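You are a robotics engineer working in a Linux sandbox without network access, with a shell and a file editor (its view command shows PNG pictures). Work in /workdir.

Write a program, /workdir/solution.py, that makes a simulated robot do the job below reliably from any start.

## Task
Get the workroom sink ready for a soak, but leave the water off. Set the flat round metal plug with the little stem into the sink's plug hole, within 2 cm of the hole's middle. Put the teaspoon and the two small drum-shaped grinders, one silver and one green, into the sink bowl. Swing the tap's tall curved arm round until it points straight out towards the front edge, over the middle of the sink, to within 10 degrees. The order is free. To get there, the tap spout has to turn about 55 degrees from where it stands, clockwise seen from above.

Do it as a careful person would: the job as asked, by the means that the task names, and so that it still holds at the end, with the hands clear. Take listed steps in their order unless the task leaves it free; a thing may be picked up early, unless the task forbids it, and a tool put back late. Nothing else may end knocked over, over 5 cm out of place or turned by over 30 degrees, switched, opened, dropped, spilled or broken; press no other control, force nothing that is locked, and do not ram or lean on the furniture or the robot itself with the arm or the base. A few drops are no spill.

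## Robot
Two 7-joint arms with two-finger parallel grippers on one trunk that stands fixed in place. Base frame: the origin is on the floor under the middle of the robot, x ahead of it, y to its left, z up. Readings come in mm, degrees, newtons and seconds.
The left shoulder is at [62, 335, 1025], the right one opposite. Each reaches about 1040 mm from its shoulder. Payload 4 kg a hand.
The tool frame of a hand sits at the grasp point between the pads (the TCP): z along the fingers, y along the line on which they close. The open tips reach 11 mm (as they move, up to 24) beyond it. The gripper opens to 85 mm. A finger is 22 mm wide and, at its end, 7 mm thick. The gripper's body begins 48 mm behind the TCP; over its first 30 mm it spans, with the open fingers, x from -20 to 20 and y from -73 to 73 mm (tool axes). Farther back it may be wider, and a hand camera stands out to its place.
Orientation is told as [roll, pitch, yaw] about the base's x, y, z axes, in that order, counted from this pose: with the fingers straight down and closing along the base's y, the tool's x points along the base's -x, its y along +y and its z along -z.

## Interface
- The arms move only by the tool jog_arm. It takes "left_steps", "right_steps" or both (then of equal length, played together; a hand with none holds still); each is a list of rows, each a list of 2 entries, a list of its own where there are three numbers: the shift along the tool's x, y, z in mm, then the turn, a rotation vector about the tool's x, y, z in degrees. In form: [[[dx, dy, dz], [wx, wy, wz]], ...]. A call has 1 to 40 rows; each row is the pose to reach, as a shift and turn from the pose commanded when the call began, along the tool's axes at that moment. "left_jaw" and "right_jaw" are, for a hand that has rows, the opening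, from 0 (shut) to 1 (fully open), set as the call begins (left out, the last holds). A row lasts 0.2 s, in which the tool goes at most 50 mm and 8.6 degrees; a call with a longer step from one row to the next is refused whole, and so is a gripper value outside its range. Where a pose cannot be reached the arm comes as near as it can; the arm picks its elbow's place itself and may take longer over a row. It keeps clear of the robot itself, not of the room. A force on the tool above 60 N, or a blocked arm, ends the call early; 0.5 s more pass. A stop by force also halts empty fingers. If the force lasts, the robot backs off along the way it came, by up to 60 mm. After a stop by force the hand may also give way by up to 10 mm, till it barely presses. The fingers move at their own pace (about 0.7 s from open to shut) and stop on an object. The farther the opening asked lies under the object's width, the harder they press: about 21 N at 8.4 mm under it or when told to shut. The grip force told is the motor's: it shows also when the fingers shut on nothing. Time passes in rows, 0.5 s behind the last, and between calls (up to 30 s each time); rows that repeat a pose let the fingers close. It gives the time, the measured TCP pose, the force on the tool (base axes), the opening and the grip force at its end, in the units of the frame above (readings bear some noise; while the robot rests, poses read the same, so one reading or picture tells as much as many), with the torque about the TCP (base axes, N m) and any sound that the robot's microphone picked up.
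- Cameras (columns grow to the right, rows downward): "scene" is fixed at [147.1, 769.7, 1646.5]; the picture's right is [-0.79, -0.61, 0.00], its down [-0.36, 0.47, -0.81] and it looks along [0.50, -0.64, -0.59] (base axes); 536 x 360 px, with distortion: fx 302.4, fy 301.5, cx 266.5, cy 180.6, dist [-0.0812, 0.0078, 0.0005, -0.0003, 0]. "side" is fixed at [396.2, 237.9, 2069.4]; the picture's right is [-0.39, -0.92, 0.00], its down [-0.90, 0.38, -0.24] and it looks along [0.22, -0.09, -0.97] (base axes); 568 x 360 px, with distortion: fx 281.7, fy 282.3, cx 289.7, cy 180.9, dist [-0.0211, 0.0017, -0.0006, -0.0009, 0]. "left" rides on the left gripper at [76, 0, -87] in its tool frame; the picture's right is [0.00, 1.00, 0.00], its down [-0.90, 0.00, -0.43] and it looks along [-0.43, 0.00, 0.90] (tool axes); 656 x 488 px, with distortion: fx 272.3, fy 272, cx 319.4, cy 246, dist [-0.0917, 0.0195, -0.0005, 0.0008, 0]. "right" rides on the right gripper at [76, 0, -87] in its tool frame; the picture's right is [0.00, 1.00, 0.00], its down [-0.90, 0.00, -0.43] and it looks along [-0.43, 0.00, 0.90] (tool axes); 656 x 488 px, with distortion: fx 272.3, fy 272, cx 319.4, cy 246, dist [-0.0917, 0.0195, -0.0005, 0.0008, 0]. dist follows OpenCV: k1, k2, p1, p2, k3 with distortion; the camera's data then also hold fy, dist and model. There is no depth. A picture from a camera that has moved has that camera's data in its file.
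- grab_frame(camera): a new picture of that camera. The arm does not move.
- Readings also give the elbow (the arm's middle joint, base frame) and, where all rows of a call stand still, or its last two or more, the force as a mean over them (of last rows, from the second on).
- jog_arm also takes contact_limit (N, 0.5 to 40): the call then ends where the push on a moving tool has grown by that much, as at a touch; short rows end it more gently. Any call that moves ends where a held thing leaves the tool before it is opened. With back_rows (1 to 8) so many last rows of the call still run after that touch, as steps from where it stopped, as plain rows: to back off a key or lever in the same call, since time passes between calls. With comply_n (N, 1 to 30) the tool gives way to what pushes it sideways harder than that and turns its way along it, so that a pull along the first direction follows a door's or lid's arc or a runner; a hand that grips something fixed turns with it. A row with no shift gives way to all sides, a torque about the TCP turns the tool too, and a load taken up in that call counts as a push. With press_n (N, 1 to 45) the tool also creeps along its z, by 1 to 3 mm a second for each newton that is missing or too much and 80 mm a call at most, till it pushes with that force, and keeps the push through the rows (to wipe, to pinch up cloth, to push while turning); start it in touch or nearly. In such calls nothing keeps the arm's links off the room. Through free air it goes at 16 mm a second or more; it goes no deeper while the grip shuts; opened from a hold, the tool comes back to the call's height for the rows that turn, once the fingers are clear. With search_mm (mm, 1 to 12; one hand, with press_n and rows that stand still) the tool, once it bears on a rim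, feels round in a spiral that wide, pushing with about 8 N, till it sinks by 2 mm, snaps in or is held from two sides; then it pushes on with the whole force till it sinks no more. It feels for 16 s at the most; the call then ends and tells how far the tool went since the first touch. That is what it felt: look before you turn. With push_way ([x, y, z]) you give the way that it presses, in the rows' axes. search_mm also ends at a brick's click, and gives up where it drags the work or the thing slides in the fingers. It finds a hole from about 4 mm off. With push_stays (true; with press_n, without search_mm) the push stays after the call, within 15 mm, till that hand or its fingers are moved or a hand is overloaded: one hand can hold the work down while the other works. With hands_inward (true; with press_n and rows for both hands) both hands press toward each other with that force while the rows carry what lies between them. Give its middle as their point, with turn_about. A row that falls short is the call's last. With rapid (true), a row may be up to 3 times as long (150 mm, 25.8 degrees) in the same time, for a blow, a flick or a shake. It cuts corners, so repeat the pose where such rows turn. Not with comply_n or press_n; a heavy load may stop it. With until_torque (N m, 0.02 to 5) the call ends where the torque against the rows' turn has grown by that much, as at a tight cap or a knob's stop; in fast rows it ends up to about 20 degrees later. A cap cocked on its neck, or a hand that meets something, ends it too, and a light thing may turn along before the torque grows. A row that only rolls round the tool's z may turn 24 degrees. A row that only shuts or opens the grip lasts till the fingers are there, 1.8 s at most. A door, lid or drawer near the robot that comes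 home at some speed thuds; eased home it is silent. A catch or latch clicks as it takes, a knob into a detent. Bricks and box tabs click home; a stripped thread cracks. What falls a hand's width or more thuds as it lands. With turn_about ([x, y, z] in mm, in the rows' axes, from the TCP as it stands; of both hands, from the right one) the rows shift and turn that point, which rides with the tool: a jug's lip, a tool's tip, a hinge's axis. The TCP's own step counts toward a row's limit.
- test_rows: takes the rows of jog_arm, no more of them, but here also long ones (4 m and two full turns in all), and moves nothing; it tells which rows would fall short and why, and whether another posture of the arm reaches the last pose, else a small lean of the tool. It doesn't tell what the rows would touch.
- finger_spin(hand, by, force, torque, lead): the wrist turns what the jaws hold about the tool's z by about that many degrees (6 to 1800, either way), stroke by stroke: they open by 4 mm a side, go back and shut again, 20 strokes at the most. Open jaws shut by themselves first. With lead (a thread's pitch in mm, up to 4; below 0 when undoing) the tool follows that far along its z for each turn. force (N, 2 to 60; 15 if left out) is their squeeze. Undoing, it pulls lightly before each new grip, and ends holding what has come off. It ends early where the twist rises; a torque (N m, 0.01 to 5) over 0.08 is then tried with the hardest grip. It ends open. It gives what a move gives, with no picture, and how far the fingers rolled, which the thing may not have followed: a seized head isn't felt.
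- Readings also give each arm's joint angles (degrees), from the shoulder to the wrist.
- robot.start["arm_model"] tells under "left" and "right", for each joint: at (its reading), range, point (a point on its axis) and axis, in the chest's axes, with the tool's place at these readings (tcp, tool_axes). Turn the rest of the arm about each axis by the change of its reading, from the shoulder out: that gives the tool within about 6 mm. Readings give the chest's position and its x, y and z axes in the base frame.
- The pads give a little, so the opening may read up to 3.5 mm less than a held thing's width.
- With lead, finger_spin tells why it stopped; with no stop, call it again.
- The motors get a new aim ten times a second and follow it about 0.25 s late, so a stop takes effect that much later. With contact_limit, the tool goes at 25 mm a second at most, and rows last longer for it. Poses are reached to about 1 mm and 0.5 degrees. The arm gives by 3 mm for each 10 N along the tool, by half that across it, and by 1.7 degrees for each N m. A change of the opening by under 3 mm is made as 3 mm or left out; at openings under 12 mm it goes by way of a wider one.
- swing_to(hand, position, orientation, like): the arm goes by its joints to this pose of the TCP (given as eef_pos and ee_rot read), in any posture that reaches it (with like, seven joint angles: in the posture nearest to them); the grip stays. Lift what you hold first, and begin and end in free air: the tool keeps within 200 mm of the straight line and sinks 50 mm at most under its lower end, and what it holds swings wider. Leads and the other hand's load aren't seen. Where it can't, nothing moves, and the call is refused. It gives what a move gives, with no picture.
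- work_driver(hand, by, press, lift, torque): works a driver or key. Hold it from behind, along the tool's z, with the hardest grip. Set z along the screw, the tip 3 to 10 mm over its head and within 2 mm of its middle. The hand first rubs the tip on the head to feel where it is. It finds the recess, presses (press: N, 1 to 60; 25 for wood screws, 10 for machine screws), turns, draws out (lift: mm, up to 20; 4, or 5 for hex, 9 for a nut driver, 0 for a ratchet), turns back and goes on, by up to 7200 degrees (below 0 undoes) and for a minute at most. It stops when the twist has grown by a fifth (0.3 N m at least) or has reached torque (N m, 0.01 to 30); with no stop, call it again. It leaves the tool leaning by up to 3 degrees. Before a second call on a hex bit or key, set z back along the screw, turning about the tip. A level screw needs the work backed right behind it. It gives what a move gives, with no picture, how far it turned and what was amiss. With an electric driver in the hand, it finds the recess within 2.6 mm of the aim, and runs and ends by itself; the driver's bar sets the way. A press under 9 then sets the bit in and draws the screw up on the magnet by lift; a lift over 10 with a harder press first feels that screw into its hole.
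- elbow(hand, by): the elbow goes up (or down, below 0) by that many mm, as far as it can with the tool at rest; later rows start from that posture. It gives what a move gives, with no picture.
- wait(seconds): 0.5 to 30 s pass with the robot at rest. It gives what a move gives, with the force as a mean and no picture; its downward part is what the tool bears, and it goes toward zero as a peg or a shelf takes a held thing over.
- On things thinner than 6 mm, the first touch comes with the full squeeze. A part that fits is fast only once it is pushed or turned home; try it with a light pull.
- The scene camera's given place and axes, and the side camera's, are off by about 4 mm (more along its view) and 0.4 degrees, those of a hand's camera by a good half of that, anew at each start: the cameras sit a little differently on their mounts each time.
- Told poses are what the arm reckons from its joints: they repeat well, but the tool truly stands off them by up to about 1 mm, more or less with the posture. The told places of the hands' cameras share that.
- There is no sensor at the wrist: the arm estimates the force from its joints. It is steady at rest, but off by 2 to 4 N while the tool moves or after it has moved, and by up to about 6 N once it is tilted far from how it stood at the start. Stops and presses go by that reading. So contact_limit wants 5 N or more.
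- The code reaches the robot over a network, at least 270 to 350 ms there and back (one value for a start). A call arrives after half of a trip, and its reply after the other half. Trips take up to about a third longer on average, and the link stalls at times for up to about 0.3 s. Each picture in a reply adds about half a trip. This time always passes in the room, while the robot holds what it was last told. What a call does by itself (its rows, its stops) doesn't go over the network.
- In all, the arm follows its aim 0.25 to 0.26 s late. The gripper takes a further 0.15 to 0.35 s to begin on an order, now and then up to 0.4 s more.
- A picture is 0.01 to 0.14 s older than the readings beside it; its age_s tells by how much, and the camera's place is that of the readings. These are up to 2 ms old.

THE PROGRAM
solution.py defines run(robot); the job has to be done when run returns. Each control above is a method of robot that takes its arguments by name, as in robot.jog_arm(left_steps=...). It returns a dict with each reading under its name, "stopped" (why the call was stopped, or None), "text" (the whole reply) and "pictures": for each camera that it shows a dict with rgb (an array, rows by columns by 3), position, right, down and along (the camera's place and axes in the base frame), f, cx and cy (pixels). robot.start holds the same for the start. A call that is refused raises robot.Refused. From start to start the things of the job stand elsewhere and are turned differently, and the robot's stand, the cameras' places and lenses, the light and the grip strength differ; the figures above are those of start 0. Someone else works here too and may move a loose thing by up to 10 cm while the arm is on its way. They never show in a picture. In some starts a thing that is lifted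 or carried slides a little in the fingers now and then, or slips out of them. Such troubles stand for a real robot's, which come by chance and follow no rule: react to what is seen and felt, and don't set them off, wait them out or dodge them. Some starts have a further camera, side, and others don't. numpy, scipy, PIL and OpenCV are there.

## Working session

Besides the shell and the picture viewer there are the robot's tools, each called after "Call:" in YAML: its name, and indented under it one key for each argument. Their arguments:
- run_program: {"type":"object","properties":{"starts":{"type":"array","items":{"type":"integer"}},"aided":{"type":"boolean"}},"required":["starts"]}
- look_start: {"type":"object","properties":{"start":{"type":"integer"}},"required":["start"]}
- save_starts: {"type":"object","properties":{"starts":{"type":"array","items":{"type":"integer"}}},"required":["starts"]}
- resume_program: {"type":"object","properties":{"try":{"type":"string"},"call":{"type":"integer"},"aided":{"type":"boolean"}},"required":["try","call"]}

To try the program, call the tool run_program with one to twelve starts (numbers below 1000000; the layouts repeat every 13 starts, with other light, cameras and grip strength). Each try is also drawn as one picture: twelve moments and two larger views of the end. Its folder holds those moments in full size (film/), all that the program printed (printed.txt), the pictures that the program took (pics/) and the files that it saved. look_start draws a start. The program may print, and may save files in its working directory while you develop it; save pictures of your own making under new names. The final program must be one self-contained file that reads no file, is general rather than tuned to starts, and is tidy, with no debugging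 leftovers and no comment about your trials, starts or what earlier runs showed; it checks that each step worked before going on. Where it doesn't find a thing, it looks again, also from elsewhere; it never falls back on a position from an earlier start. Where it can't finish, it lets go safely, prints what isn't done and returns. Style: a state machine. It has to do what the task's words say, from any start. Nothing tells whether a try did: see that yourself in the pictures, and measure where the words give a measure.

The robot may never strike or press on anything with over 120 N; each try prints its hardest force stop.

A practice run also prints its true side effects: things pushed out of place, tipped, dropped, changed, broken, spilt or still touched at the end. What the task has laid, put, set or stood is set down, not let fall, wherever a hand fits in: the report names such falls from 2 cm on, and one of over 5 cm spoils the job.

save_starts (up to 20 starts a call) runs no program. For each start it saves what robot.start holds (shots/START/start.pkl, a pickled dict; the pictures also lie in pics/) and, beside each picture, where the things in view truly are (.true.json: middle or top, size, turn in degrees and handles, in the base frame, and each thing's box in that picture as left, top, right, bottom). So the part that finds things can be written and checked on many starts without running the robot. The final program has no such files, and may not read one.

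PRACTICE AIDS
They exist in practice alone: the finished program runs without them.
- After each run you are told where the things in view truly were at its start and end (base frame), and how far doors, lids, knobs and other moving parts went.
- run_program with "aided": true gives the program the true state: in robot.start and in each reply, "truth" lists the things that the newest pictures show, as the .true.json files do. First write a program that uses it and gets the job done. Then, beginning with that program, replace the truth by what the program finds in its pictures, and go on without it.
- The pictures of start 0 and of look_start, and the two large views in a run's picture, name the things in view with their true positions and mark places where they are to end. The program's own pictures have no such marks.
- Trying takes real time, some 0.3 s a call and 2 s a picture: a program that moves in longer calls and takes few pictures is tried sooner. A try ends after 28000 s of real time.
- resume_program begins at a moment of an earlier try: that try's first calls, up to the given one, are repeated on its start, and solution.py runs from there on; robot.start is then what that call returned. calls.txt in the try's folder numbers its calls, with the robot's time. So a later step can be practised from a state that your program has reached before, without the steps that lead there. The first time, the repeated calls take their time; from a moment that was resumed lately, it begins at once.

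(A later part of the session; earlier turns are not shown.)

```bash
            ((0, 0, 15, 12), (22, 0, 8, 12), (-22, 0, 8, 12), (0, 22, 8, 12), (0, -22, 8, 12)),
            (14, 25), 50, 22, 9, None)
GRINDER = Kind([oval(42, 26)], ((0, 0, 21, 30),), (44, 60), 85, 25, 6, None)
SPOON = Kind([rails(7, -60, 22, 3.7), oval(7, 23.5, 14, 51)],
             ((-60, 0, 8, 14), (-30, 0, 8, 10), (0, 0, 8, 10), (30, 0, 8, 10), (60, 0, 8, 14)),
             (1.5, 14), 46, 9, 1, 45)


@dataclass
class Thing:
    name: str
    kind: Kind
    green: bool = False
    place: complex = None
    turn: float = 0.0
    level: float = COUNTER_Z
    tries: int = 0

    @property
    def done(self):
        if self.place is None or self.level != BOWL_Z:
            return False
        return self.kind is not PLUG or abs(self.place - DRAIN) < PLUG_TOLERANCE

    def spheres(self):
        along, across, height, radius = np.array(self.kind.spheres, float).T
        return at(self.place + (along + 1j * across) * unit(self.turn), self.level + height), radius


def tip_length(opening):
    """How far the fingertips reach beyond the TCP; they ride on swinging links."""
    return np.sqrt(57.5 ** 2 - (opening / 2 - 5.5) ** 2) - 33


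def grip_poses(kind, place, level, heading, lean):
    """The poses at which the pads meet a thing's grip point in their middle."""
    sin, cos = np.sin(np.radians(lean)), np.cos(np.radians(lean))
    rise, slope = kind.grip_height - kind.tip_height, np.maximum(sin / cos, 1e-3)
    corner = (rise * slope - np.minimum(rise / slope, 22 / cos - rise * slope)) / 2
    tip = tip_length(np.mean(kind.widths))
    point = place + (corner + 11 * cos - tip * sin) * unit(heading)
    return stack(point.real, point.imag, level + kind.tip_height + 11 * sin + tip * cos, heading, lean)


# ---------------------------------------------------------------------- room

class Room:
    """What the arms have to keep clear of."""

    CELL, TALLEST = 10.0, 250.0
    LOW, HIGH = complex(FRONT_U - 80, -COUNTER_HALF_LENGTH), complex(WALL_U, COUNTER_HALF_LENGTH)

    def __init__(self):
        self.spout = SPOUT_TOLD_ANGLE
        self.clutter = None

    def fixed_gap(self, points, with_spout=True):
        """Distance to the counter, the bowl, the walls, the cupboards and the tap."""
        place, u, z = flat(points), points[..., 0], points[..., 2]
        depth = np.clip((RIM_Z - z) / (RIM_Z - BOWL_Z), 0, 1)
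        aside = np.maximum(inside(BOWL_MOUTH, place) - 12 * depth, FRONT_U - u)
        gaps = [corner_gap(aside, z - RIM_Z), z - BOWL_Z, WALL_U - u, COUNTER_HALF_LENGTH - points[..., 1],
                corner_gap(CUPBOARD_U - u, CUPBOARD_Z - z),
                corner_gap(abs(place - TAP) - 25, z - SPOUT_ARCH_Z), corner_gap(abs(place - TAP_LEVER) - 35, z - 1110)]
        if with_spout:
            local = (TAP - place) * unit(-self.spout)
            out = local.real - SPOUT_REACH / 2
            in_plane = np.where(z > SPOUT_ARCH_Z, np.hypot(out, z - SPOUT_ARCH_Z) - SPOUT_REACH / 2,
                                np.hypot(local.real - SPOUT_REACH, np.maximum(SPOUT_END_Z - z, 0)))
            gaps.append(np.hypot(in_plane, local.imag) - SPOUT_RADIUS - 4)
        return np.minimum.reduce(gaps)

    def clutter_gap(self, points):
        if self.clutter is None:
            return np.full(points.shape[:-1], np.inf)
        cells = (points - at(self.LOW, COUNTER_Z)) / self.CELL
        return ndimage.map_coordinates(self.clutter, np.moveaxis(cells, -1, 0), order=1, mode="nearest")

    def map_clutter(self, views, things):
        """Carves whatever else stands on the counter out of the views: a column
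        is taken to be filled as far up as no view sees bare counter behind it."""
        places, fine = grid(self.LOW, self.HIGH, self.CELL), grid(self.LOW, self.HIGH, 2.5)
        heights = np.arange(0, self.TALLEST + 80, self.CELL)
        bare_seen = np.zeros(places.shape + heights.shape, bool)
        busy_seen = np.zeros(places.shape + heights.shape, np.int8)
        for view in views:
            verdict, eye = self.judge_counter(view, fine, things), view.eye
            scale = (eye[2] - COUNTER_Z) / np.maximum(eye[2] - COUNTER_Z - heights, 1)
            behind = (flat(eye) + (places[..., None] - flat(eye)) * scale - self.LOW) / 2.5
            verdicts = ndimage.map_coordinates(verdict, [behind.real, behind.imag], order=0)
            bare_seen |= verdicts < 0
            busy_seen += verdicts > 0
        filled = np.logical_and.accumulate(~bare_seen[..., 3:], axis=2) & (busy_seen[..., 3:4] >= 2)
        tops = np.where(filled[..., 0], np.minimum(heights[2] + self.CELL * filled.sum(2), self.TALLEST), -1)
        self.tops = tops
        solid = heights <= tops[..., None]
        self.clutter = (ndimage.distance_transform_edt(~solid) - 0.5) * self.CELL if solid.any() else None

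    @staticmethod
    def judge_counter(view, places, things):
        """-1 where the view shows bare counter or a known thing, 1 where something else, else 0."""
        tone, seen = view.sample(at(places, COUNTER_Z))
        known = (inside(PLATE, places) > -14) | (places.real < FRONT_U + 12)
        eye = view.eye
        for thing in things:
            for point, radius in zip(*thing.spheres()):
                for height in (0, 2 * (point[2] - thing.level)):
                    scale = (eye[2] - COUNTER_Z) / (eye[2] - COUNTER_Z - height)
                    known |= abs(places - flat(eye) - (flat(point) - flat(eye)) * scale) < radius * scale + 14
        seen &= places.real < WALL_U - 12
        if not (seen & ~known).any():
            return np.zeros(places.shape, np.int8)
        tone = tone - np.median(tone[seen & ~known], axis=0)
        rough = abs(edge_field(tone, 0.03)) > 0.5
        odd = (np.ptp(cv2.blur(tone, (5, 5)), axis=2) > 0.3) | (tone.mean(2) < -0.8)
        disc = cv2.getStructuringElement(cv2.MORPH_ELLIPSE, (17, 17))
        busy = ndimage.binary_fill_holes(cv2.morphologyEx(np.uint8((rough | odd) & seen & ~known), cv2.MORPH_CLOSE, disc))
        return np.where(busy, 1, -1).astype(np.int8) * seen


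def corner_gap(first, second):
    """Distance to the solid in which both measures are below 0."""
    return np.hypot(np.maximum(first, 0), np.maximum(second, 0)) + np.minimum(np.maximum(first, second), 0)


# ---------------------------------------------------------------------- arms

def hand_spheres(opening):
    """The hand as spheres: x, y, z in the tool's frame, and radius."""
    half, tip = opening / 2, tip_length(opening)
    pairs = [(0, half + 5, tip - 22, 11), (0, half + 14, tip - 45, 20), (0, 54, -62, 21), (0, 24, -76, 24),
             (62, 26, -151, 25)]
    singles = [(-41, 0, -92, 19), (-41, 0, -110, 19), (81, 0, -98, 23), (0, 0, -122, 41), (0, 0, -310, 56)]
    singles += [(0, 0, z, 39) for z in range(-150, -290, -26)]
    return np.array(singles + [(x, side * y, z, r) for x, y, z, r in pairs for side in (1, -1)], float)


def hand_blocks(opening):
    """Corners of the blocks of the hand that its camera sees, in the tool's frame."""
    half, tip = opening / 2, tip_length(opening)
    finger = [(13, half - 2, tip + 2), (13, half + 10, tip + 2), (13, half - 2, tip - 38), (20, half + 30, tip - 36)]
    links = [(20, half - 7, tip - 34), (20, half + 34, tip - 30), (20, 80, -60), (20, 0, -75), (20, 75, -85)]
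    palm = [(20, 0, -46), (20, 40, -50), (30, 40, -90), (30, 0, -90)]
    return [np.array([(face * x, side * y, z) for x, y, z in block for face in (1, -1)], float)
            for block in (finger, links, palm) for side in (1, -1)]


class Link:
    """The robot's controls and its latest readings."""

    def __init__(self, robot):
        self.robot, self.readings = robot, robot.start

    def call(self, control, **arguments):
        try:
            reply = getattr(self.robot, control)(**arguments)
        except self.robot.Refused as refusal:
            raise Setback(f"{control} was refused: {refusal}") from None
        self.readings = {**self.readings, **reply}
        return reply


class Arm:
    DOWN = np.diag([-1.0, 1.0, -1.0])

    def __init__(self, link, frame, name):
        self.link, self.frame, self.name = link, frame, name
        start = link.robot.start
        model = start["arm_model"][name]
        axes, chest = np.array(start["chest axes"]), np.array(start["chest position"])
        shoulder, elbow, wrist = np.array(model["point"])[[1, 3, 5]]
        self.base_shoulder = chest + shoulder @ axes
        self.upper, self.fore, self.hand = norm(elbow - shoulder), norm(wrist - elbow), norm(model["tcp"] - wrist)
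        self.swivel_sign = model["axis"][0][2]
        self.resting = False

    def reading(self, name):
        return np.array(self.link.readings[f"{self.name}_{name}"], float)

    @property
    def shoulder(self):
        return self.frame.from_base(self.base_shoulder)

    @property
    def opening(self):
        return float(np.clip(self.reading("width"), 0, FULL_OPENING))

    @property
    def base_attitude(self):
        return Rotation.from_euler("xyz", self.reading("ee_rot"), degrees=True).as_matrix() @ self.DOWN

    @property
    def pose(self):
        point, axes = self.frame.from_base(self.reading("eef_pos")), self.base_attitude
        ahead = 1j * flat(axes[:, 1])
        bearing = self.bearing(flat(point))
        heading = bearing + wrap(np.angle(ahead, deg=True) - self.frame.yaw - bearing)
        return np.r_[point, heading, np.degrees(np.arctan2((flat(axes[:, 2]) / ahead).real, -axes[2, 2]))]

    @property
    def rest_pose(self):
        outward = 25 * np.sign(self.base_shoulder[1]) - self.frame.yaw
        return np.r_[at(flat(self.shoulder) + 340 * unit(outward), 1200), outward, 20]

    def bearing(self, place):
        return np.angle(place - flat(self.shoulder), deg=True)

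    def posture(self, poses):
        """The wrist and the raised elbow at the poses, and the reach that is left over (below 0: out of range)."""
        along = attitude(poses)[..., 2]
        wrist = poses[..., :3] - self.hand * along
        span = norm(wrist - self.shoulder)[..., None]
        towards = (wrist - self.shoulder) / span
        up = [0, 0, 1] - towards * towards[..., 2:]
        forth = np.minimum((self.upper ** 2 - self.fore ** 2 + span ** 2) / (2 * span), self.upper)
        elbow = self.shoulder + forth * towards + np.sqrt(self.upper ** 2 - forth ** 2) * up / norm(up)[..., None]
        bend = np.degrees(np.arccos(np.clip(((wrist - elbow) * along).sum(-1) / norm(wrist - elbow), -1, 1)))
        twist = abs(poses[..., 3] - self.bearing(flat(wrist)))
        spare = np.minimum.reduce([self.upper + self.fore - 4 - span[..., 0], span[..., 0] - 270, 3 * (114 - bend),
                                   130 - twist, abs(flat(wrist - self.shoulder)) - 120])
        return wrist, elbow, spare

    def coarse_spheres(self):
        """The arm as it stands, for the other one to avoid."""
        tcp, elbow = self.frame.from_base([self.reading("eef_pos"), self.reading("elbow")])
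        wrist = self.frame.from_base(self.reading("eef_pos") - self.hand * self.base_attitude[:, 2])
        points = [tcp + (wrist - tcp) * share for share in (0.25, 0.6, 1)] + [(wrist + elbow) / 2, elbow]
        return np.array(points), np.array([115, 100, 90, 90, 90])

    def look(self):
        picture = self.link.call("grab_frame", camera=self.name)["pictures"][self.name]
        blocks = [self.frame.from_base(self.reading("eef_pos") + corners @ self.base_attitude.T)
                  for corners in hand_blocks(self.opening)]
        return View(picture, self.frame, blocks)

    def swing_to_rest(self):
        point, axes = self.frame.pose_to_base(self.rest_pose)
        swivel = self.swivel_sign * (self.rest_pose[3] + self.frame.yaw)
        reply = self.link.call("swing_to", hand=self.name, position=point.tolist(), like=[swivel, -10, 0, 90, 0, 80, 0],
                               orientation=Rotation.from_matrix(axes @ self.DOWN).as_euler("xyz", degrees=True).tolist())
        if reply["stopped"]:
            raise Setback(reply["stopped"])
        self.resting = True

    def jog(self, poses, **options):
        """Plays the poses as rows; returns why the call was stopped, if it was."""
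        points, axes = self.frame.pose_to_base(np.array(poses))
        shifts = (points - self.reading("eef_pos")) @ self.base_attitude
        turns = Rotation.from_matrix(self.base_attitude.T @ axes).as_rotvec(degrees=True)
        self.resting = False
        return self.link.call("jog_arm", **{f"{self.name}_steps": np.stack([shifts, turns], 1).tolist()}, **options)["stopped"]

    def follow(self, *waypoints, step=30.0):
        poses = interpolate([self.pose, *waypoints], step, dwell=True)
        for part in np.array_split(poses, -(-len(poses) // 36)):
            stopped = self.jog(part)
            if stopped:
                raise Setback(stopped)
            if norm(self.pose[:3] - part[-1, :3]) > 12:
                raise Setback(f"the {self.name} arm fell short of its pose")

    def feel(self, pose, limit=7.0):
        """Goes slowly to the pose or to a touch; returns the distance that is left."""
        stopped = self.jog(interpolate([self.pose, pose], 5.0), contact_limit=limit)
        return norm(self.pose[:3] - pose[:3]) if stopped else 0.0

    def set_jaw(self, opening):
        """Moves the fingers alone and waits until they stand."""
        still = [[[0, 0, 0], [0, 0, 0]]] * 5
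        for _ in range(3):
            before = self.opening
            self.link.call("jog_arm", **{f"{self.name}_steps": still, f"{self.name}_jaw": opening / FULL_OPENING})
            if abs(self.opening - opening) < 3 or abs(self.opening - before) < 0.5 or self.reading("grip_force") > 12:
                return


def interpolate(waypoints, step, dwell=False):
    """Poses at most a step and 6 degrees apart; with dwell, corners are held for a row."""
    poses = []
    for start, end in zip(waypoints, waypoints[1:]):
        change = end - start
        count = int(max(norm(change[:3]) / step, norm(change[3:]) / 6)) + 1
        poses += [start] * bool(dwell and poses) + [start + change * k / count for k in range(1, count + 1)]
    return np.array(poses)


# ------------------------------------------------------------------ planning

Transfer = namedtuple("Transfer", "cost arm pick drop spot level")
FORBIDDEN = 1e4


class Planner:
    """Rates poses by reach and clearance, and picks grips, views and routes by that."""

    LEANS = np.arange(0.0, 65.0, 4.0)
    HOVER, STANDOFF = 25.0, 65.0

    def __init__(self, arms, room, things):
        self.arms, self.room, self.things = arms, room, things

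    def cost(self, arm, poses, opening, load=None, ignore=None, with_spout=True):
        """Small for an easy pose, FORBIDDEN or more for one out of reach or in touch with something."""
        wrist, elbow, spare = arm.posture(poses)
        costs = np.where(spare < 0, FORBIDDEN * (1 - spare / 10), (np.maximum(30 - spare, 0) / 12) ** 2)
        rated = spare > -15
        poses, wrist, elbow = poses[rated], wrist[rated], elbow[rated]
        spheres = hand_spheres(opening)
        points = [poses[:, None, :3] + spheres[:, :3] @ attitude(poses).swapaxes(1, 2),
                  wrist[:, None] + (elbow - wrist)[:, None] * np.array([[0.25], [0.5], [1.0]])]
        radii = [spheres[:, 3], [50, 50, 65]]
        if load:
            along, across, height, radius = np.array(load.spheres, float).T
            grip = grip_poses(load, 0j, 0, poses[:, 3], poses[:, 4])
            points.append((poses - grip)[:, None, :3] + at((along + 1j * across) * unit(poses[:, 3:4]), height))
            radii.append(radius)
        points, radii = np.concatenate(points, 1), np.concatenate(radii)
        gaps = self.room.fixed_gap(points, with_spout)
        others = [thing.spheres() for thing in self.things if thing.place is not None and thing is not ignore]
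        others += [other.coarse_spheres() for other in self.arms if other is not arm]
        for middle, radius in zip(*map(np.concatenate, zip(*others))):
            gaps = np.minimum(gaps, norm(points - middle) - radius)
        gaps, clutter = gaps - radii, self.room.clutter_gap(points) - radii
        costs[rated] += (FORBIDDEN * np.maximum(4 - gaps.min(1), 0) + ((np.maximum(30 - gaps, 0) / 12) ** 2).sum(1)
                         + ((np.maximum(30 - clutter, 0) / 10) ** 2).sum(1))
        return costs

    def grip_table(self, arm, thing, places, level, twists):
        """Poses and costs for holding the thing at the places, by lean, place and heading."""
        headings = arm.bearing(places)[:, None] + twists
        poses = grip_poses(thing.kind, places[:, None], level, headings, self.LEANS[:, None, None])
        costs = (self.cost(arm, poses, thing.kind.opening, ignore=thing) + (twists / 60) ** 2
                 + self.cost(arm, raised(poses, self.HOVER), thing.kind.opening, thing.kind, thing))
        return poses, costs

    def pick_table(self, arm, thing):
        """The best pose for taking the thing at each lean, and its cost."""
        poses, costs = self.grip_table(arm, thing, np.array([thing.place]), thing.level, np.arange(-100, 101, 5))
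        costs += self.cost(arm, backed(poses, self.STANDOFF), thing.kind.opening, ignore=thing)
        costs += ((poses[..., 4] - 16) / 20) ** 2
        if thing.kind.max_skew:
            skew = abs(wrap(poses[..., 3] - thing.turn, 180))
            costs += (skew / 12) ** 2 + FORBIDDEN * (skew > thing.kind.max_skew)
        return cheapest(poses[:, 0], costs[:, 0])

    def drop_table(self, arm, thing, places, level):
        """The best pose for setting the thing down, by lean and place, and its cost."""
        twists = np.arange(-60, 61, 10 if len(places) == 1 else 20)
        poses, costs = self.grip_table(arm, thing, places, level, twists)
        along, across, _, radius = np.array(thing.kind.spheres, float).T
        footprint = places[:, None, None] + (along + 1j * across) * unit(poses[0, ..., 3:4])
        if level == BOWL_Z:
            room = inside(BOWL_FLOOR, footprint)
            if thing.kind is not PLUG:
                room = np.minimum(room, abs(footprint - DRAIN) - 55)
        else:
            room = np.minimum.reduce([-inside(PLATE, footprint), footprint.real - FRONT_U - 25,
                                      self.room.clutter_gap(at(footprint, level)) - 25])
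        for other in self.things:
            if other is not thing and other.place is not None and other.level == level:
                points, radii = other.spheres()
                room = np.minimum(room, (abs(footprint[..., None] - flat(points)) - radii).min(-1))
        room = (room - radius).min(-1)
        return cheapest(poses, costs + FORBIDDEN * (room < 8) + (np.maximum(35 - room, 0) / 8) ** 2)

    def transfer(self, thing):
        """How to get the thing to its goal with its lean unchanged in the hand; where
        no one grip will do, how to get it to a spot on the counter from which one will."""
        goals = np.array([DRAIN]) if thing.kind is PLUG else grid(-130 - 175j, 130 + 175j, 25).ravel()
        picks = [self.pick_table(arm, thing) for arm in self.arms]
        ends = [self.drop_table(arm, thing, goals, BOWL_Z) for arm in self.arms]
        direct = self.best_transfer(picks, ends, goals, BOWL_Z, 0)
        if direct.cost < 45:
            return direct
        spots = grid(-260 - 520j, 60 + 520j, 40).ravel()
        spots = spots[inside(PLATE, spots) < -25]
        stops = [self.drop_table(arm, thing, spots, COUNTER_Z) for arm in self.arms]
        onward = np.min([stop[1] + end[1].min(1)[:, None] for stop, end in zip(stops, ends)], axis=(0, 1))
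        relayed = self.best_transfer(picks, stops, spots, COUNTER_Z, onward + abs(spots - thing.place) / 100)
        best = min(direct, relayed, key=lambda transfer: transfer.cost)
        if best.cost >= FORBIDDEN:
            raise Setback("no hand can take it to the bowl")
        return best

    def best_transfer(self, picks, drops, places, level, extra):
        costs = np.array([pick[1][:, None] + drop[1] + extra for pick, drop in zip(picks, drops)])
        side, lean, spot = np.unravel_index(costs.argmin(), costs.shape)
        return Transfer(costs.min(), self.arms[side], picks[side][0][lean], drops[side][0][lean, spot], places[spot], level)

    def viewpoint(self, point, distance, lean, twist=0.0, arms=None):
        """An arm and a pose from which its hand points at the point, as nearly as asked as can be."""
        options = []
        for arm in arms or self.arms:
            twists, leans, distances = np.meshgrid(twist + np.arange(-40, 41, 10), lean + np.arange(-15, 31, 5),
                                                   distance * np.array([0.85, 1, 1.15]))
            poses = backed(stack(*point, arm.bearing(flat(point)) + twists, leans), distances)
            costs = (self.cost(arm, poses, FULL_OPENING) + ((twists - twist) / 20) ** 2 + ((leans - lean) / 10) ** 2
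                     + abs(distances / distance - 1) * 10 + abs(flat(point - arm.shoulder)) / 200 + 0.7 * arm.resting)
            options.append((costs.min(), arm, poses.reshape(-1, 5)[costs.argmin()]))
        cost, arm, pose = min(options, key=lambda option: option[0])
        if cost >= FORBIDDEN:
            raise Setback("no hand can look there")
        return arm, pose

    def route(self, arm, goal, opening, load=None, ignore=None):
        """Waypoints to the goal: up and back, across, and down again."""
        start, routes = arm.pose, []

        def withdrawn(pose, height, share):
            rise = max(height - pose[2], 0)
            return shifted(pose, at(-min(rise * np.tan(np.radians(share * pose[4])), 250) * unit(pose[3]), rise))

        routes.append([start, goal])
        for height in (940, 970, 1000, 1040, 1090, 1150, 1210):
            for first in (0, 0.5, 1):
                for last in (0, 0.5, 1):
                    routes.append([start, withdrawn(start, height, first), withdrawn(goal, height, last), goal])
            for back in (80, 200):
                corners = [shifted(withdrawn(pose, height, 0.5), [-back, 0, 0]) for pose in (start, goal)]
                routes += [[start, *corners, goal], [start, withdrawn(start, height, 0.5), sum(corners) / 2,
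                                                     withdrawn(goal, height, 0.5), goal]]
        paths = [interpolate(route, 15.0) for route in routes]
        poses = np.concatenate(paths)
        costs = self.cost(arm, poses, opening, load, ignore) + 0.4
        if load:
            costs += np.maximum(FRONT_U + 40 - poses[:, 0], 0) / 10 + np.maximum(poses[:, 2] - 980, 0) / 150
        parts = np.split(costs, np.cumsum([len(path) for path in paths])[:-1])
        best = int(np.argmin([part.sum() for part in parts]))
        if parts[best].max() > max(FORBIDDEN, self.cost(arm, start[None], opening, load, ignore)[0] + FORBIDDEN / 2):
            raise Setback(f"the {arm.name} arm finds no clear way")
        route = routes[best]
        return [end for begin, end in zip(route, route[1:]) if end is goal or norm(end - begin) > 1]

    def spout_turn(self, angle):
        """An arm and the poses in which it leads the spout's end from the angle to 0."""
        angles = np.linspace(angle, 0, int(abs(angle) / 3) + 2)
        ends, options = spout_end(angles), []
        for arm in self.arms:
            twists, leans, shares = (mesh.reshape(-1, 1) for mesh in
                                     np.meshgrid(np.arange(-40, 41, 10), np.arange(50, 81, 5), (0.25, 0.5, 1)))
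            headings = arm.bearing(ends.mean()) + twists + shares * (angles - angle / 2)
            poses = backed(stack(ends.real, ends.imag, SPOUT_END_Z + 22, headings, leans), 4)
            costs = (self.cost(arm, poses, FULL_OPENING, with_spout=False).max(1)
                     + self.cost(arm, backed(poses[:, 0], self.STANDOFF), FULL_OPENING)
                     + (((headings - angles) / 30) ** 2).max(1)
                     + ((twists / 30) ** 2 + ((leans - 65) / 10) ** 2 + 1 - shares)[:, 0])
            options.append((costs.min(), arm, poses[costs.argmin()]))
        cost, arm, poses = min(options, key=lambda option: option[0])
        if cost >= FORBIDDEN:
            raise Setback("no hand can turn the spout")
        return arm, poses


def cheapest(poses, costs):
    """The best of the poses along the last axis of the costs."""
    best = costs.argmin(-1)[..., None, None]
    return np.take_along_axis(poses, best, -2)[..., 0, :], costs.min(-1)


# ------------------------------------------------------------- state machine

class State(Enum):
    FIND_SINK = auto()
    SURVEY = auto()
    CHOOSE = auto()
    SEARCH = auto()
    APPROACH = auto()
    GRASP = auto()
    CARRY = auto()
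    SET_DOWN = auto()
    INSPECT_BOWL = auto()
    CHECK_SPOUT = auto()
    TURN_SPOUT = auto()
    RECOVER = auto()
    FINISH = auto()
    END = auto()


class Job:
    """Each state is the method of its name, which returns the next state."""

    SEEN = 0.45

    def __init__(self, robot):
        self.link, self.frame, self.room = Link(robot), Frame(), Room()
        self.arms = [Arm(self.link, self.frame, name) for name in ("left", "right")]
        self.things = [Thing("plug", PLUG), Thing("silver grinder", GRINDER),
                       Thing("green grinder", GRINDER, green=True), Thing("teaspoon", SPOON)]
        self.planner = Planner(self.arms, self.room, self.things)
        self.arm = self.thing = self.plan = None
        self.holding = self.sink_found = self.surveyed = self.inspected = self.spout_done = False
        self.last_seen = {}
        self.setbacks = self.spout_tries = 0

    def run(self):
        state = State.FIND_SINK
        while state is not State.END:
            try:
                state = getattr(self, state.name.lower())()
            except Setback as setback:
                print(f"{state.name.lower().replace('_', ' ')}: {setback}")
                self.setbacks += 1
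                state = State.RECOVER if self.setbacks < 30 else State.FINISH

    # Moves and looks that the states share.

    def go(self, arm, pose, load=None, ignore=None):
        for other in self.arms:
            if other is not arm:
                self.park(other)
        self.arm = arm
        arm.follow(*self.planner.route(arm, pose, arm.opening, load, ignore), step=22.0 if load else 35.0)

    def park(self, arm):
        if not arm.resting:
            arm.follow(*self.planner.route(arm, arm.rest_pose, arm.opening), step=35.0)
            arm.resting = True

    def view_of(self, point, distance, lean, twist=0.0):
        arm, pose = self.planner.viewpoint(point, distance, lean, twist)
        self.go(arm, pose)
        if arm.opening < FULL_OPENING - 5:
            arm.set_jaw(FULL_OPENING)
        return arm.look()

    def sight(self, thing, views, level, around, span, cell, turns=None):
        """Notes where the thing lies if the views show it within span of a place."""
        def allowed(places):
            if level == BOWL_Z:
                fits = inside(BOWL_FLOOR, places) > 0
            else:
                fits = (inside(BOWL_MOUTH, places) < 10) & (places.real > FRONT_U) & (places.real < WALL_U)
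            for other in self.things:
                if other is not thing and other.place is not None and other.level == level:
                    fits &= abs(places - other.place) > 25
            if thing.kind is GRINDER:
                fits &= (cv2.blur(greenness(views, places, level + 42), (7, 7)) > 0.12) == thing.green
            return fits

        if turns is None:
            turns = np.arange(-12, 372, 4.0) if thing.kind.max_skew else [0.0]
        match = find(views, thing.kind.shape, level, around, span, cell, turns, allowed)
        if match.score < self.SEEN:
            return False
        thing.place, thing.turn, thing.level = match.place, match.turn, level
        self.last_seen[thing.name] = match.place
        return True

    def confirm(self, thing, view, span=14.0):
        """Refines the thing's place from one close view; forgets it if it is not there."""
        turns = thing.turn + np.arange(-16, 17, 2.0) if thing.kind.max_skew else None
        if not self.sight(thing, [view], thing.level, thing.place, span * (1 + 1j), 1.25, turns):
            thing.place = None
        return thing.place is not None

    def check_hold(self):
        low, high = self.thing.kind.widths
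        if not low <= self.arm.opening <= high:
            raise Setback(f"the {self.thing.name} is not in the hand")

    # States.

    def find_sink(self):
        """Finds the sink roughly in the fixed cameras, then exactly with a hand's camera."""
        for arm in self.arms:
            if not arm.resting:
                arm.swing_to_rest()
        self.frame.move(-self.frame.origin * unit(-self.frame.yaw), -self.frame.yaw)
        fixed = [View(self.link.call("grab_frame", camera=name)["pictures"][name], self.frame)
                 for name in self.link.robot.start["pictures"] if name not in ("left", "right")]
        views = fixed + [arm.look() for arm in self.arms]
        rough = max((find([view], SINK_SHAPE, COUNTER_Z, 700 + 0j, 500 + 1000j, 8, np.arange(-80, 81, 2.0))
                     for view in views), key=lambda match: match.score)
        if rough.score < 0.4:
            raise Setback("the sink is not in sight")
        self.frame.move(rough.place, rough.turn)
        view = self.view_of(at(-40 + 0j, COUNTER_Z - 40), 370, 25)
        rim = find([view], SINK_SHAPE, COUNTER_Z, 0j, 45 + 45j, 2.5, np.arange(-4, 4.1, 0.5))
        if rim.score < 0.4:
            raise Setback("the sink's rim is not where it seemed to be")
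        self.frame.move(rim.place, rim.turn)
        drain = find([view], DRAIN_SHAPE, BOWL_Z, DRAIN, 15 + 15j, 1.25)
        if drain.score < 0.4:
            raise Setback("the plug hole is not in sight")
        self.frame.move(drain.place - DRAIN, 0)
        self.sink_found = True
        return State.SURVEY

    def survey(self):
        """Looks over the counter on both sides of the sink, for the things and for what stands in the way."""
        views = []
        for side in ((-1, 1) if self.arm.name == "right" else (1, -1)):
            spots = [complex(u, side * v) for u, v in ((-190, 370), (50, 370), (50, 530), (-190, 530))]
            half = [self.view_of(at(spot, COUNTER_Z), 330, 28) for spot in spots]
            for thing in self.things:
                if thing.place is None:
                    self.sight(thing, half, COUNTER_Z, side * 480j, 320 + 260j, 2.0)
            views += half
        self.room.map_clutter(views, [thing for thing in self.things if thing.place is not None])
        self.surveyed = True
        return State.CHOOSE

    def choose(self):
        waiting = [thing for thing in self.things if not thing.done and thing.tries < MAX_TRIES]
        if not waiting:
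            return State.CHECK_SPOUT if self.inspected else State.INSPECT_BOWL
        self.thing = min(waiting, key=lambda thing: thing.tries // 3)
        if self.thing.place is None:
            return State.SEARCH
        self.thing.tries += 1
        self.inspected = False
        self.plan = self.planner.transfer(self.thing)
        return State.APPROACH

    def search(self):
        """Looks for the thing from two sides, first where it was last, then ever farther off."""
        thing = self.thing
        spots = [complex(u, v) for v in (0, 400, -400, 700, -700) for u in (-150, 80)]
        last = self.last_seen.get(thing.name, 0j)
        for spot in [last] + sorted(spots, key=lambda spot: abs(spot - last)):
            try:
                aim = at(spot, COUNTER_Z if inside(BOWL_MOUTH, spot) < 0 else BOWL_Z + 70)
                views = [self.view_of(aim + [0, side * 40, 0], 260, 22, -side * 20) for side in (1, -1)]
            except Setback:
                continue
            if any(self.sight(thing, views, level, spot, 230 + 230j, 2.0) for level in (COUNTER_Z, BOWL_Z)):
                return State.CHOOSE
        thing.tries = MAX_TRIES
        return State.CHOOSE

    def approach(self):
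        """Brings the open hand close and looks whether the thing is still there."""
        thing, (_, arm, pick, *_) = self.thing, self.plan
        self.go(arm, backed(pick, Planner.STANDOFF))
        if abs(arm.opening - FULL_OPENING) > 3:
            arm.set_jaw(FULL_OPENING)
        if not self.confirm(thing, arm.look()):
            raise Setback(f"the {thing.name} is no longer where it was")
        return State.GRASP

    def grasp(self):
        thing, arm, kind = self.thing, self.arm, self.thing.kind
        pose = grip_poses(kind, thing.place, thing.level, *self.plan.pick[3:])
        if kind.opening < FULL_OPENING:
            arm.set_jaw(kind.opening)
        arm.follow(backed(pose, 40))
        if kind is SPOON:
            if arm.feel(raised(pose, 5)) > 6:
                raise Setback("the fingers met something on their way")
            arm.feel(raised(pose, -7))
            arm.follow(raised(arm.pose, 3))
        elif arm.feel(pose) > 5:
            raise Setback("the fingers met something on their way")
        self.holding = True
        arm.set_jaw(0)
        self.check_hold()
        return State.CARRY

    def carry(self):
        self.arm.follow(raised(self.arm.pose, Planner.HOVER), step=12.0)
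        self.check_hold()
        self.go(self.arm, raised(self.plan.drop, Planner.HOVER), self.thing.kind, self.thing)
        self.check_hold()
        return State.SET_DOWN

    def set_down(self):
        """Lowers the thing until it is borne, lets go, and looks whether it stays."""
        thing, arm, plan = self.thing, self.arm, self.plan
        for _ in range(3):
            if arm.feel(raised(plan.drop, -6)) < 14:
                break
        self.check_hold()
        arm.set_jaw(min(thing.kind.opening, arm.opening + 24))
        self.holding = False
        thing.place, thing.level, thing.turn = plan.spot, plan.level, plan.drop[3]
        self.last_seen[thing.name] = plan.spot
        arm.follow(backed(arm.pose, Planner.STANDOFF), step=15.0)
        arm.set_jaw(FULL_OPENING)
        thing.place = None
        if not self.sight(thing, [arm.look()], plan.level, plan.spot, 25 + 25j, 1.25):
            raise Setback(f"the {thing.name} is not seen where it was set down")
        return State.CHOOSE

    def inspect_bowl(self):
        """Makes sure that nothing in the bowl has been pushed away since it was set down."""
        self.inspected = True
        view = self.view_of(at(-30 + 0j, BOWL_Z), 330, 15)
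        for thing in self.things:
            if thing.done:
                self.confirm(thing, view)
        return State.CHOOSE

    def check_spout(self):
        aim = at(spout_end(self.room.spout), SPOUT_ARCH_Z - 40)
        score, angle = find_spout([self.view_of(aim, 170, 70, twist) for twist in (-20, 20)])
        self.spout_tries += 1
        if score < 0.3:
            raise Setback("the spout is not in sight")
        self.room.spout, self.spout_done = angle, abs(angle) <= SPOUT_TOLERANCE
        return State.FINISH if self.spout_done or self.spout_tries > MAX_TRIES else State.TURN_SPOUT

    def turn_spout(self):
        """Pinches the spout's end and leads it round the tap."""
        arm, poses = self.planner.spout_turn(self.room.spout)
        self.go(arm, backed(poses[0], Planner.STANDOFF))
        if arm.feel(poses[0]) > 5:
            raise Setback("the fingers met something on their way")
        arm.set_jaw(0)
        if abs(arm.opening - 2 * SPOUT_RADIUS) > 5:
            raise Setback("the spout is not between the fingers")
        stopped = arm.jog(poses[1:], contact_limit=40)
        self.room.spout = np.angle(TAP - flat(arm.pose), deg=True)
        if stopped:
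            raise Setback(stopped)
        arm.set_jaw(FULL_OPENING)
        arm.follow(backed(arm.pose, Planner.STANDOFF), step=15.0)
        return State.CHECK_SPOUT

    def recover(self):
        """Lets go of whatever the hand has, backs off, and takes the job up again."""
        if not self.sink_found:
            return State.FIND_SINK
        self.let_go()
        if not self.surveyed:
            return State.SURVEY
        return State.CHOOSE if self.spout_tries <= MAX_TRIES else State.FINISH

    def let_go(self):
        arm = self.arm
        if self.holding:
            self.holding, self.thing.place = False, None
            self.last_seen[self.thing.name] = flat(arm.pose)
        arm.set_jaw(FULL_OPENING)
        arm.jog(interpolate([arm.pose, backed(arm.pose, 50)], 15.0))

    def finish(self):
        for arm in self.arms:
            try:
                self.park(arm)
            except Setback as setback:
                print(f"the {arm.name} arm stays where it is: {setback}")
        undone = [f"the {thing.name} is not in its place" for thing in self.things if not thing.done]
        undone += ["the spout does not point to the front"] * (not self.spout_done)
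        print("Not done: " + "; ".join(undone) if undone else "The sink is ready for a soak.")
        return State.END


def run(robot):
    Job(robot).run()
E
cat > dev/hooks.py <<'E'


# ===== development hooks (not part of the final program) =====
import pickle as _pk, time as _time
_n = [0, 0]
_call0 = Link.call
def _call(self, control, **a):
    _n[0] += 1
    try:
        r = _call0(self, control, **a)
    except Setback as e:
        print('   #%d' % _n[0], control, 'REFUSED', e); raise
    if control == 'grab_frame':
        c = a['camera']; j = _job[0]
        _pk.dump(dict(pic=r['pictures'][c], cam=c, truth=r.get('truth'), state=_state[0], thing=j.thing and j.thing.name,
                      frame=(j.frame.origin, j.frame.yaw), call=_n[0],
                      read={k: v for k, v in self.readings.items() if k.startswith(c)}), open('v_%03d.pkl' % _n[0], 'wb'))
        print('   #%d grab %s' % (_n[0], c))
    else:
        h = a.get('hand') or ('left' if 'left_steps' in a else 'right')
        arm = [x for x in _job[0].arms if x.name == h][0]
        R = self.readings
        print('   #%d t%.0f %s %s n=%d%s pose %s q %s F %s w %.1f g %.0f %s' % (_n[0], R['clock'], control, h[0], len(a.get(h + '_steps', [])),
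              ' '.join([''] + ['%s=%.2f' % (k[-3:], v) for k, v in a.items() if k.endswith('jaw') or k == 'contact_limit']),
              np.round(arm.pose, 1).tolist(), np.round(R[h + '_joint angles']).astype(int).tolist(), R[h + '_ft_force'], R[h + '_width'], R[h + '_grip_force'],
              ('STOP ' + r['stopped'][:110]) if r['stopped'] else ''))
        extra = [l for l in r['text'].split('\n') if not l.startswith(('left_', 'right_', 'chest', 'clock', 'left joints', 'right joints', 'stopped'))]
        if extra: print('      TEXT', extra)
    return r
Link.call = _call
_job, _state = [None], ['']
def _wrap(name):
    f = getattr(Job, name)
    def g(self):
        _job[0] = self; _state[0] = name; t = _time.process_time()
        print('>', name, self.thing.name if self.thing and name not in ('choose',) else '')
        r = f(self)
        if name == 'choose' and r is State.APPROACH:
            p = self.plan; print('   plan', self.thing.name, 'cost %.1f' % p.cost, p.arm.name, np.round(p.pick).tolist(), np.round(p.drop).tolist(), p.level, 'cpu %.1f' % (_time.process_time() - t))
        if name == 'find_sink': print('   frame', np.round(self.frame.origin, 1), round(self.frame.yaw, 2))
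        if name == 'survey':
            for th in self.things: print('   ', th.name, th.place, th.turn)
        return r
    setattr(Job, name, g)
for _s in State:
    if _s is not State.END: _wrap(_s.name.lower())
_find0 = find
def find(views, shape, level, around, span, cell, *a, **k):
    m = _find0(views, shape, level, around, span, cell, *a, **k)
    nm = [n for n, v in globals().items() if v is shape or getattr(v, 'shape', None) is shape][:1]
    print('      find', nm, 'n', len(views), 'z', level, 'score %.2f' % m.score, 'at', np.round(m.place, 1), 'off', np.round(m.place - around, 1), 'turn %.1f' % m.turn)
    return m
_fs0 = find_spout
def find_spout(views):
    r = _fs0(views); print('      spout', r); return r
E
cat > dev/build.sh <<'E'
#!/bin/bash
cd /workdir; if [ "$1" = final ]; then cp dev/main.py solution.py; else cat dev/main.py dev/hooks.py > solution.py; fi; python3 -m py_compile solution.py; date
E
chmod +x dev/build.sh
cat > dev/t_plan.py <<'E'
import sys,time
from common import *
import main as M
class Rb:
    Refused=RuntimeError
def mkjob(s):
    r=Rb();r.start=load(s);j=M.Job(r);T=truth(s);b,a=frame(T)
    j.frame.move(complex(*b),np.degrees(a))
    for th,k in zip(j.things,('plug','silver','green','spoon')):
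        th.place=complex(M.flat(j.frame.from_base(T[k]['centre'])));th.turn=T[k]['yaw']-np.degrees(a)
    for arm in j.arms: put(j,arm,arm.rest_pose)
    return j
def put(j,arm,pose):
    p,R=j.frame.pose_to_base(pose)
    j.link.readings={**j.link.readings,arm.name+'_eef_pos':p,arm.name+'_ee_rot':M.Rotation.from_matrix(R@arm.DOWN).as_euler('xyz',degrees=True),arm.name+'_elbow':j.frame.to_base(arm.posture(pose)[1])}
def simulate(j,verbose=True):
    worst=0;n=0
    for th in j.things:
        while not th.done:
            n+=1
            if n>9: raise M.Setback('loop')
            t=time.time();p=j.planner.transfer(th);t=time.time()-t
            j.planner.route(p.arm,M.backed(p.pick,65),85)
            put(j,p.arm,M.raised(p.pick,25))
            r=j.planner.route(p.arm,M.raised(p.drop,25),np.mean(th.kind.widths),th.kind,th)
            if verbose:print('   %-15s %5.1f %-5s'%(th.name,p.cost,p.arm.name),p.pick.round().tolist(),p.drop.round().tolist(),'spare',p.arm.posture(p.pick)[2].round(),p.arm.posture(p.drop)[2].round(),'carry z',[int(x[2]) for x in r],'%.1fs'%t)
            th.place,th.level,th.turn=p.spot,p.level,p.drop[3]
            put(j,p.arm,M.backed(p.drop,65)); j.planner.route(p.arm,p.arm.rest_pose,85); put(j,p.arm,p.arm.rest_pose)
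    arm,ps=j.planner.spout_turn(55)
    if verbose:print('   spout',arm.name,ps[0].round(),ps[-1].round())
if __name__=='__main__':
    for s in range(13):
        j=mkjob(s);print(s)
        try: simulate(j)
        except M.Setback as e: print('   FAIL',e)
E
cd dev; python3 t_plan.py
```

```text
0
   plug              9.2 left  [-205.0, 372.0, 945.0, 5.0, 32.0] [22.0, 3.0, 775.0, -22.0, 32.0] spare 130.0 40.0 carry z [1000, 1000, 800] 0.0s
   silver grinder    4.1 left  [-266.0, 511.0, 939.0, 20.0, 16.0] [-56.0, 100.0, 769.0, -18.0, 16.0] spare 130.0 67.0 carry z [1000, 1000, 793] 0.6s
   green grinder     5.9 right [64.0, -353.0, 939.0, -1.0, 36.0] [-8.0, -124.0, 769.0, -24.0, 36.0] spare 38.0 46.0 carry z [1000, 1000, 794] 0.5s
   teaspoon         19.4 right [-149.0, -447.0, 938.0, -9.0, 28.0] [-81.0, -57.0, 768.0, 82.0, 28.0] spare 130.0 25.0 carry z [1000, 1000, 792] 0.5s
   spout right [ 123. -158. 1128.   30.   70.] [  41.   -0. 1128.    3.   70.]
1
   plug             11.3 left  [33.0, 487.0, 944.0, 7.0, 44.0] [22.0, 5.0, 774.0, -35.0, 44.0] spare 87.0 32.0 carry z [1000, 1000, 799] 0.0s
   silver grinder    4.1 left  [-292.0, 592.0, 939.0, 22.0, 20.0] [-56.0, 101.0, 769.0, -21.0, 20.0] spare 130.0 36.0 carry z [1000, 1000, 794] 0.6s
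   green grinder     4.1 right [-195.0, -308.0, 939.0, -3.0, 16.0] [-56.0, -100.0, 769.0, 14.0, 16.0] spare 130.0 96.0 carry z [1000, 1000, 793] 0.5s
   teaspoon         15.8 right [-94.0, -443.0, 938.0, -29.0, 28.0] [64.0, -104.0, 768.0, 32.0, 28.0] spare 111.0 30.0 carry z [1000, 1000, 792] 0.5s
   spout right [ 123. -158. 1129.   41.   65.] [ 4.100e+01  1.000e+00  1.129e+03 -1.400e+01  6.500e+01]
2
   plug              8.6 left  [36.0, 509.0, 946.0, 36.0, 20.0] [25.0, 1.0, 776.0, -9.0, 20.0] spare 92.0 130.0 carry z [1000, 1000, 1000, 800] 0.0s
   silver grinder    4.1 left  [-0.0, 314.0, 939.0, 22.0, 16.0] [-56.0, -100.0, 769.0, -22.0, 16.0] spare 130.0 130.0 carry z [1000, 1000, 793] 0.6s
   green grinder     4.1 left  [37.0, -416.0, 939.0, -42.0, 20.0] [-57.0, 100.0, 769.0, 1.0, 20.0] spare 39.0 107.0 carry z [1000, 1000, 794] 0.5s
   teaspoon         16.4 left  [-87.0, -333.0, 938.0, -99.0, 20.0] [65.0, 104.0, 768.0, -39.0, 20.0] spare 66.0 82.0 carry z [1000, 1000, 792] 0.5s
   spout left [ 123. -158. 1129.   31.   65.] [ 4.200e+01  1.000e+00  1.129e+03 -2.400e+01  6.500e+01]
3
   plug             12.9 left  [143.0, 330.0, 943.0, -5.0, 48.0] [24.0, 7.0, 773.0, -47.0, 48.0] spare 28.0 46.0 carry z [1000, 1000, 798] 0.0s
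   silver grinder    4.1 left  [-133.0, 398.0, 939.0, -1.0, 16.0] [-56.0, 100.0, 769.0, -23.0, 16.0] spare 130.0 32.0 carry z [1000, 1000, 793] 0.6s
   green grinder     4.3 right [11.0, -406.0, 939.0, -11.0, 24.0] [-57.0, -101.0, 769.0, 33.0, 24.0] spare 38.0 106.0 carry z [1000, 1000, 794] 0.5s
   teaspoon         17.7 right [-96.0, -339.0, 938.0, 59.0, 32.0] [64.0, -104.0, 768.0, 31.0, 32.0] spare 51.0 38.0 carry z [1000, 1000, 792] 0.5s
   spout right [ 123. -158. 1128.   39.   70.] [ 4.100e+01  1.000e+00  1.128e+03 -1.600e+01  7.000e+01]
4
   plug              9.2 left  [20.0, 529.0, 945.0, 15.0, 32.0] [22.0, 3.0, 775.0, -21.0, 32.0] spare 47.0 39.0 carry z [1000, 1000, 800] 0.0s
   silver grinder    4.1 left  [-239.0, 473.0, 939.0, 16.0, 16.0] [-56.0, 100.0, 769.0, -17.0, 16.0] spare 130.0 65.0 carry z [1000, 1000, 793] 0.6s
   green grinder     4.1 right [-25.0, -491.0, 939.0, -12.0, 16.0] [-56.0, -100.0, 769.0, 21.0, 16.0] spare 79.0 112.0 carry z [1000, 1000, 793] 0.6s
   teaspoon         15.4 right [-242.0, -480.0, 938.0, -26.0, 24.0] [64.0, -104.0, 768.0, 38.0, 24.0] spare 116.0 32.0 carry z [1000, 1000, 792] 0.6s
   spout right [ 124. -158. 1129.   46.   65.] [ 4.100e+01  1.000e+00  1.129e+03 -9.000e+00  6.500e+01]
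5
   plug             37.7 left  [214.0, 371.0, 941.0, 9.0, 60.0] [52.0, 359.0, 941.0, 10.0, 60.0] spare 20.0 130.0 carry z [1000, 1000, 965] 0.4s
   plug              9.0 left  [53.0, 359.0, 946.0, 10.0, 28.0] [23.0, 2.0, 776.0, -16.0, 28.0] spare 34.0 73.0 carry z [1000, 1000, 800] 0.0s
   silver grinder    4.1 left  [-239.0, 315.0, 939.0, 11.0, 16.0] [-56.0, -100.0, 769.0, -25.0, 16.0] spare 130.0 52.0 carry z [1000, 1000, 793] 0.6s
   green grinder     6.4 right [93.0, -327.0, 939.0, 8.0, 36.0] [-57.0, 72.0, 769.0, 57.0, 36.0] spare 38.0 28.0 carry z [1000, 1000, 794] 0.6s
   teaspoon         34.5 right [113.0, -455.0, 936.0, 30.0, 44.0] [61.0, -104.0, 766.0, 23.0, 44.0] spare 29.0 60.0 carry z [1000, 1000, 791] 0.5s
   spout right [ 123. -158. 1129.   38.   65.] [ 4.100e+01 -1.000e+00  1.129e+03  1.000e+01  6.500e+01]
6
   plug              8.8 left  [-277.0, 293.0, 946.0, -1.0, 24.0] [24.0, 2.0, 776.0, -21.0, 24.0] spare 130.0 28.0 carry z [1000, 1000, 800] 0.0s
   silver grinder    4.1 left  [-136.0, 478.0, 939.0, 16.0, 16.0] [-56.0, 100.0, 769.0, -16.0, 16.0] spare 130.0 94.0 carry z [1000, 1000, 793] 0.6s
   green grinder     4.1 right [-97.0, -458.0, 939.0, -7.0, 16.0] [-56.0, -100.0, 769.0, 21.0, 16.0] spare 105.0 55.0 carry z [1000, 1000, 793] 0.6s
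   teaspoon         20.0 right [-287.0, -497.0, 938.0, 66.0, 32.0] [63.0, -102.0, 768.0, 18.0, 32.0] spare 30.0 24.0 carry z [1000, 1000, 792] 0.5s
   spout right [ 123. -158. 1129.   33.   65.] [  41.   -0. 1129.    5.   65.]
7
   plug             13.8 right [6.0, 521.0, 943.0, 54.0, 48.0] [24.0, -7.0, 773.0, 52.0, 48.0] spare 26.0 83.0 carry z [1000, 1000, 798] 0.0s
   silver grinder    4.1 right [-268.0, 400.0, 939.0, 67.0, 16.0] [-56.0, -100.0, 769.0, 15.0, 16.0] spare 98.0 130.0 carry z [1000, 1000, 793] 0.6s
   green grinder     4.1 right [95.0, -424.0, 939.0, -17.0, 16.0] [-56.0, 99.0, 769.0, 34.0, 16.0] spare 116.0 130.0 carry z [1000, 1000, 793] 0.5s
   teaspoon         16.7 right [-237.0, -400.0, 938.0, 41.0, 20.0] [64.0, -104.0, 768.0, 32.0, 20.0] spare 41.0 106.0 carry z [1000, 1000, 792] 0.5s
   spout right [ 124. -158. 1129.   51.   65.] [  41.    0. 1129.   -4.   65.]
8
   plug              8.6 left  [-57.0, 467.0, 946.0, 27.0, 20.0] [25.0, 1.0, 776.0, -16.0, 20.0] spare 130.0 130.0 carry z [1000, 1000, 800] 0.0s
   silver grinder    4.1 left  [-235.0, 426.0, 939.0, 32.0, 16.0] [-56.0, -124.0, 769.0, -30.0, 16.0] spare 130.0 130.0 carry z [1000, 1000, 793] 0.5s
   green grinder     4.5 left  [29.0, -306.0, 939.0, -38.0, 28.0] [43.0, -124.0, 769.0, -26.0, 28.0] spare 43.0 130.0 carry z [1000, 1000, 794] 0.5s
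   teaspoon         15.4 left  [-129.0, -342.0, 938.0, -13.0, 20.0] [38.0, 101.0, 768.0, -8.0, 20.0] spare 67.0 130.0 carry z [1000, 1000, 792] 0.5s
   spout left [ 123. -157. 1128.   26.   70.] [  42.    2. 1128.  -29.   70.]
9
   plug              8.9 left  [-52.0, 456.0, 946.0, 12.0, 28.0] [23.0, 3.0, 776.0, -22.0, 28.0] spare 126.0 38.0 carry z [1000, 1000, 800] 0.0s
   silver grinder    4.1 left  [-269.0, 309.0, 939.0, -0.0, 16.0] [-56.0, 100.0, 769.0, -17.0, 16.0] spare 130.0 84.0 carry z [1000, 1000, 793] 0.5s
   green grinder     4.3 right [-123.0, -542.0, 939.0, -15.0, 24.0] [-57.0, -101.0, 769.0, 38.0, 24.0] spare 92.0 32.0 carry z [1000, 1000, 794] 0.5s
   teaspoon         28.3 right [-267.0, -470.0, 936.0, -62.0, 44.0] [61.0, -127.0, 766.0, 14.0, 44.0] spare 59.0 24.0 carry z [1000, 1000, 791] 0.5s
   spout right [ 122. -157. 1128.   23.   75.] [ 4.100e+01 -1.000e+00  1.128e+03  1.000e+01  7.500e+01]
10
   plug             10.4 left  [150.0, 305.0, 945.0, -2.0, 40.0] [21.0, 4.0, 775.0, -24.0, 40.0] spare 35.0 111.0 carry z [1000, 1000, 799] 0.0s
   silver grinder    4.1 left  [-187.0, 320.0, 939.0, -2.0, 16.0] [-56.0, 100.0, 769.0, -19.0, 16.0] spare 130.0 104.0 carry z [1000, 1000, 793] 0.6s
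   green grinder     6.1 right [116.0, -364.0, 939.0, -2.0, 40.0] [92.0, -101.0, 769.0, 15.0, 40.0] spare 43.0 53.0 carry z [1000, 1000, 793] 0.6s
   teaspoon         15.3 right [-247.0, -383.0, 938.0, -1.0, 16.0] [-60.0, -100.0, 768.0, -2.0, 16.0] spare 124.0 77.0 carry z [1000, 1000, 792] 0.6s
   spout right [ 123. -158. 1128.   44.   70.] [ 4.100e+01  1.000e+00  1.128e+03 -1.100e+01  7.000e+01]
11
   plug             22.3 left  [150.0, 395.0, 943.0, -3.0, 52.0] [24.0, 7.0, 773.0, -48.0, 52.0] spare 16.0 21.0 carry z [1000, 1000, 797] 0.0s
   silver grinder    4.1 right [-185.0, 324.0, 939.0, 46.0, 20.0] [-56.0, 99.0, 769.0, 25.0, 20.0] spare 54.0 111.0 carry z [1000, 1000, 794] 0.6s
   green grinder     4.1 right [-88.0, -352.0, 939.0, -13.0, 16.0] [-56.0, -100.0, 769.0, 10.0, 16.0] spare 130.0 130.0 carry z [1000, 1000, 793] 0.6s
   teaspoon         16.3 right [-218.0, -542.0, 938.0, -94.0, 20.0] [64.0, -103.0, 768.0, 28.0, 20.0] spare 60.0 46.0 carry z [1000, 1000, 792] 0.5s
   spout right [ 124. -158. 1129.   47.   65.] [ 4.100e+01  1.000e+00  1.129e+03 -8.000e+00  6.500e+01]
12
   plug             10.3 left  [111.0, 308.0, 945.0, 14.0, 36.0] [21.0, 1.0, 775.0, -8.0, 36.0] spare 28.0 130.0 carry z [1000, 1000, 800] 0.0s
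   silver grinder    4.1 left  [-251.0, 433.0, 939.0, 35.0, 16.0] [-56.0, -100.0, 769.0, -17.0, 16.0] spare 130.0 112.0 carry z [1000, 1000, 793] 0.6s
   green grinder     7.5 right [65.0, -528.0, 939.0, 3.0, 40.0] [92.0, -102.0, 769.0, 31.0, 40.0] spare 130.0 26.0 carry z [1000, 1000, 793] 0.6s
   teaspoon         16.1 left  [-108.0, -421.0, 938.0, -25.0, 28.0] [13.0, 100.0, 768.0, -0.0, 28.0] spare 32.0 130.0 carry z [1000, 1000, 792] 0.6s
   spout right [ 124. -158. 1129.   46.   65.] [ 4.200e+01 -1.000e+00  1.129e+03  1.900e+01  6.500e+01]
```

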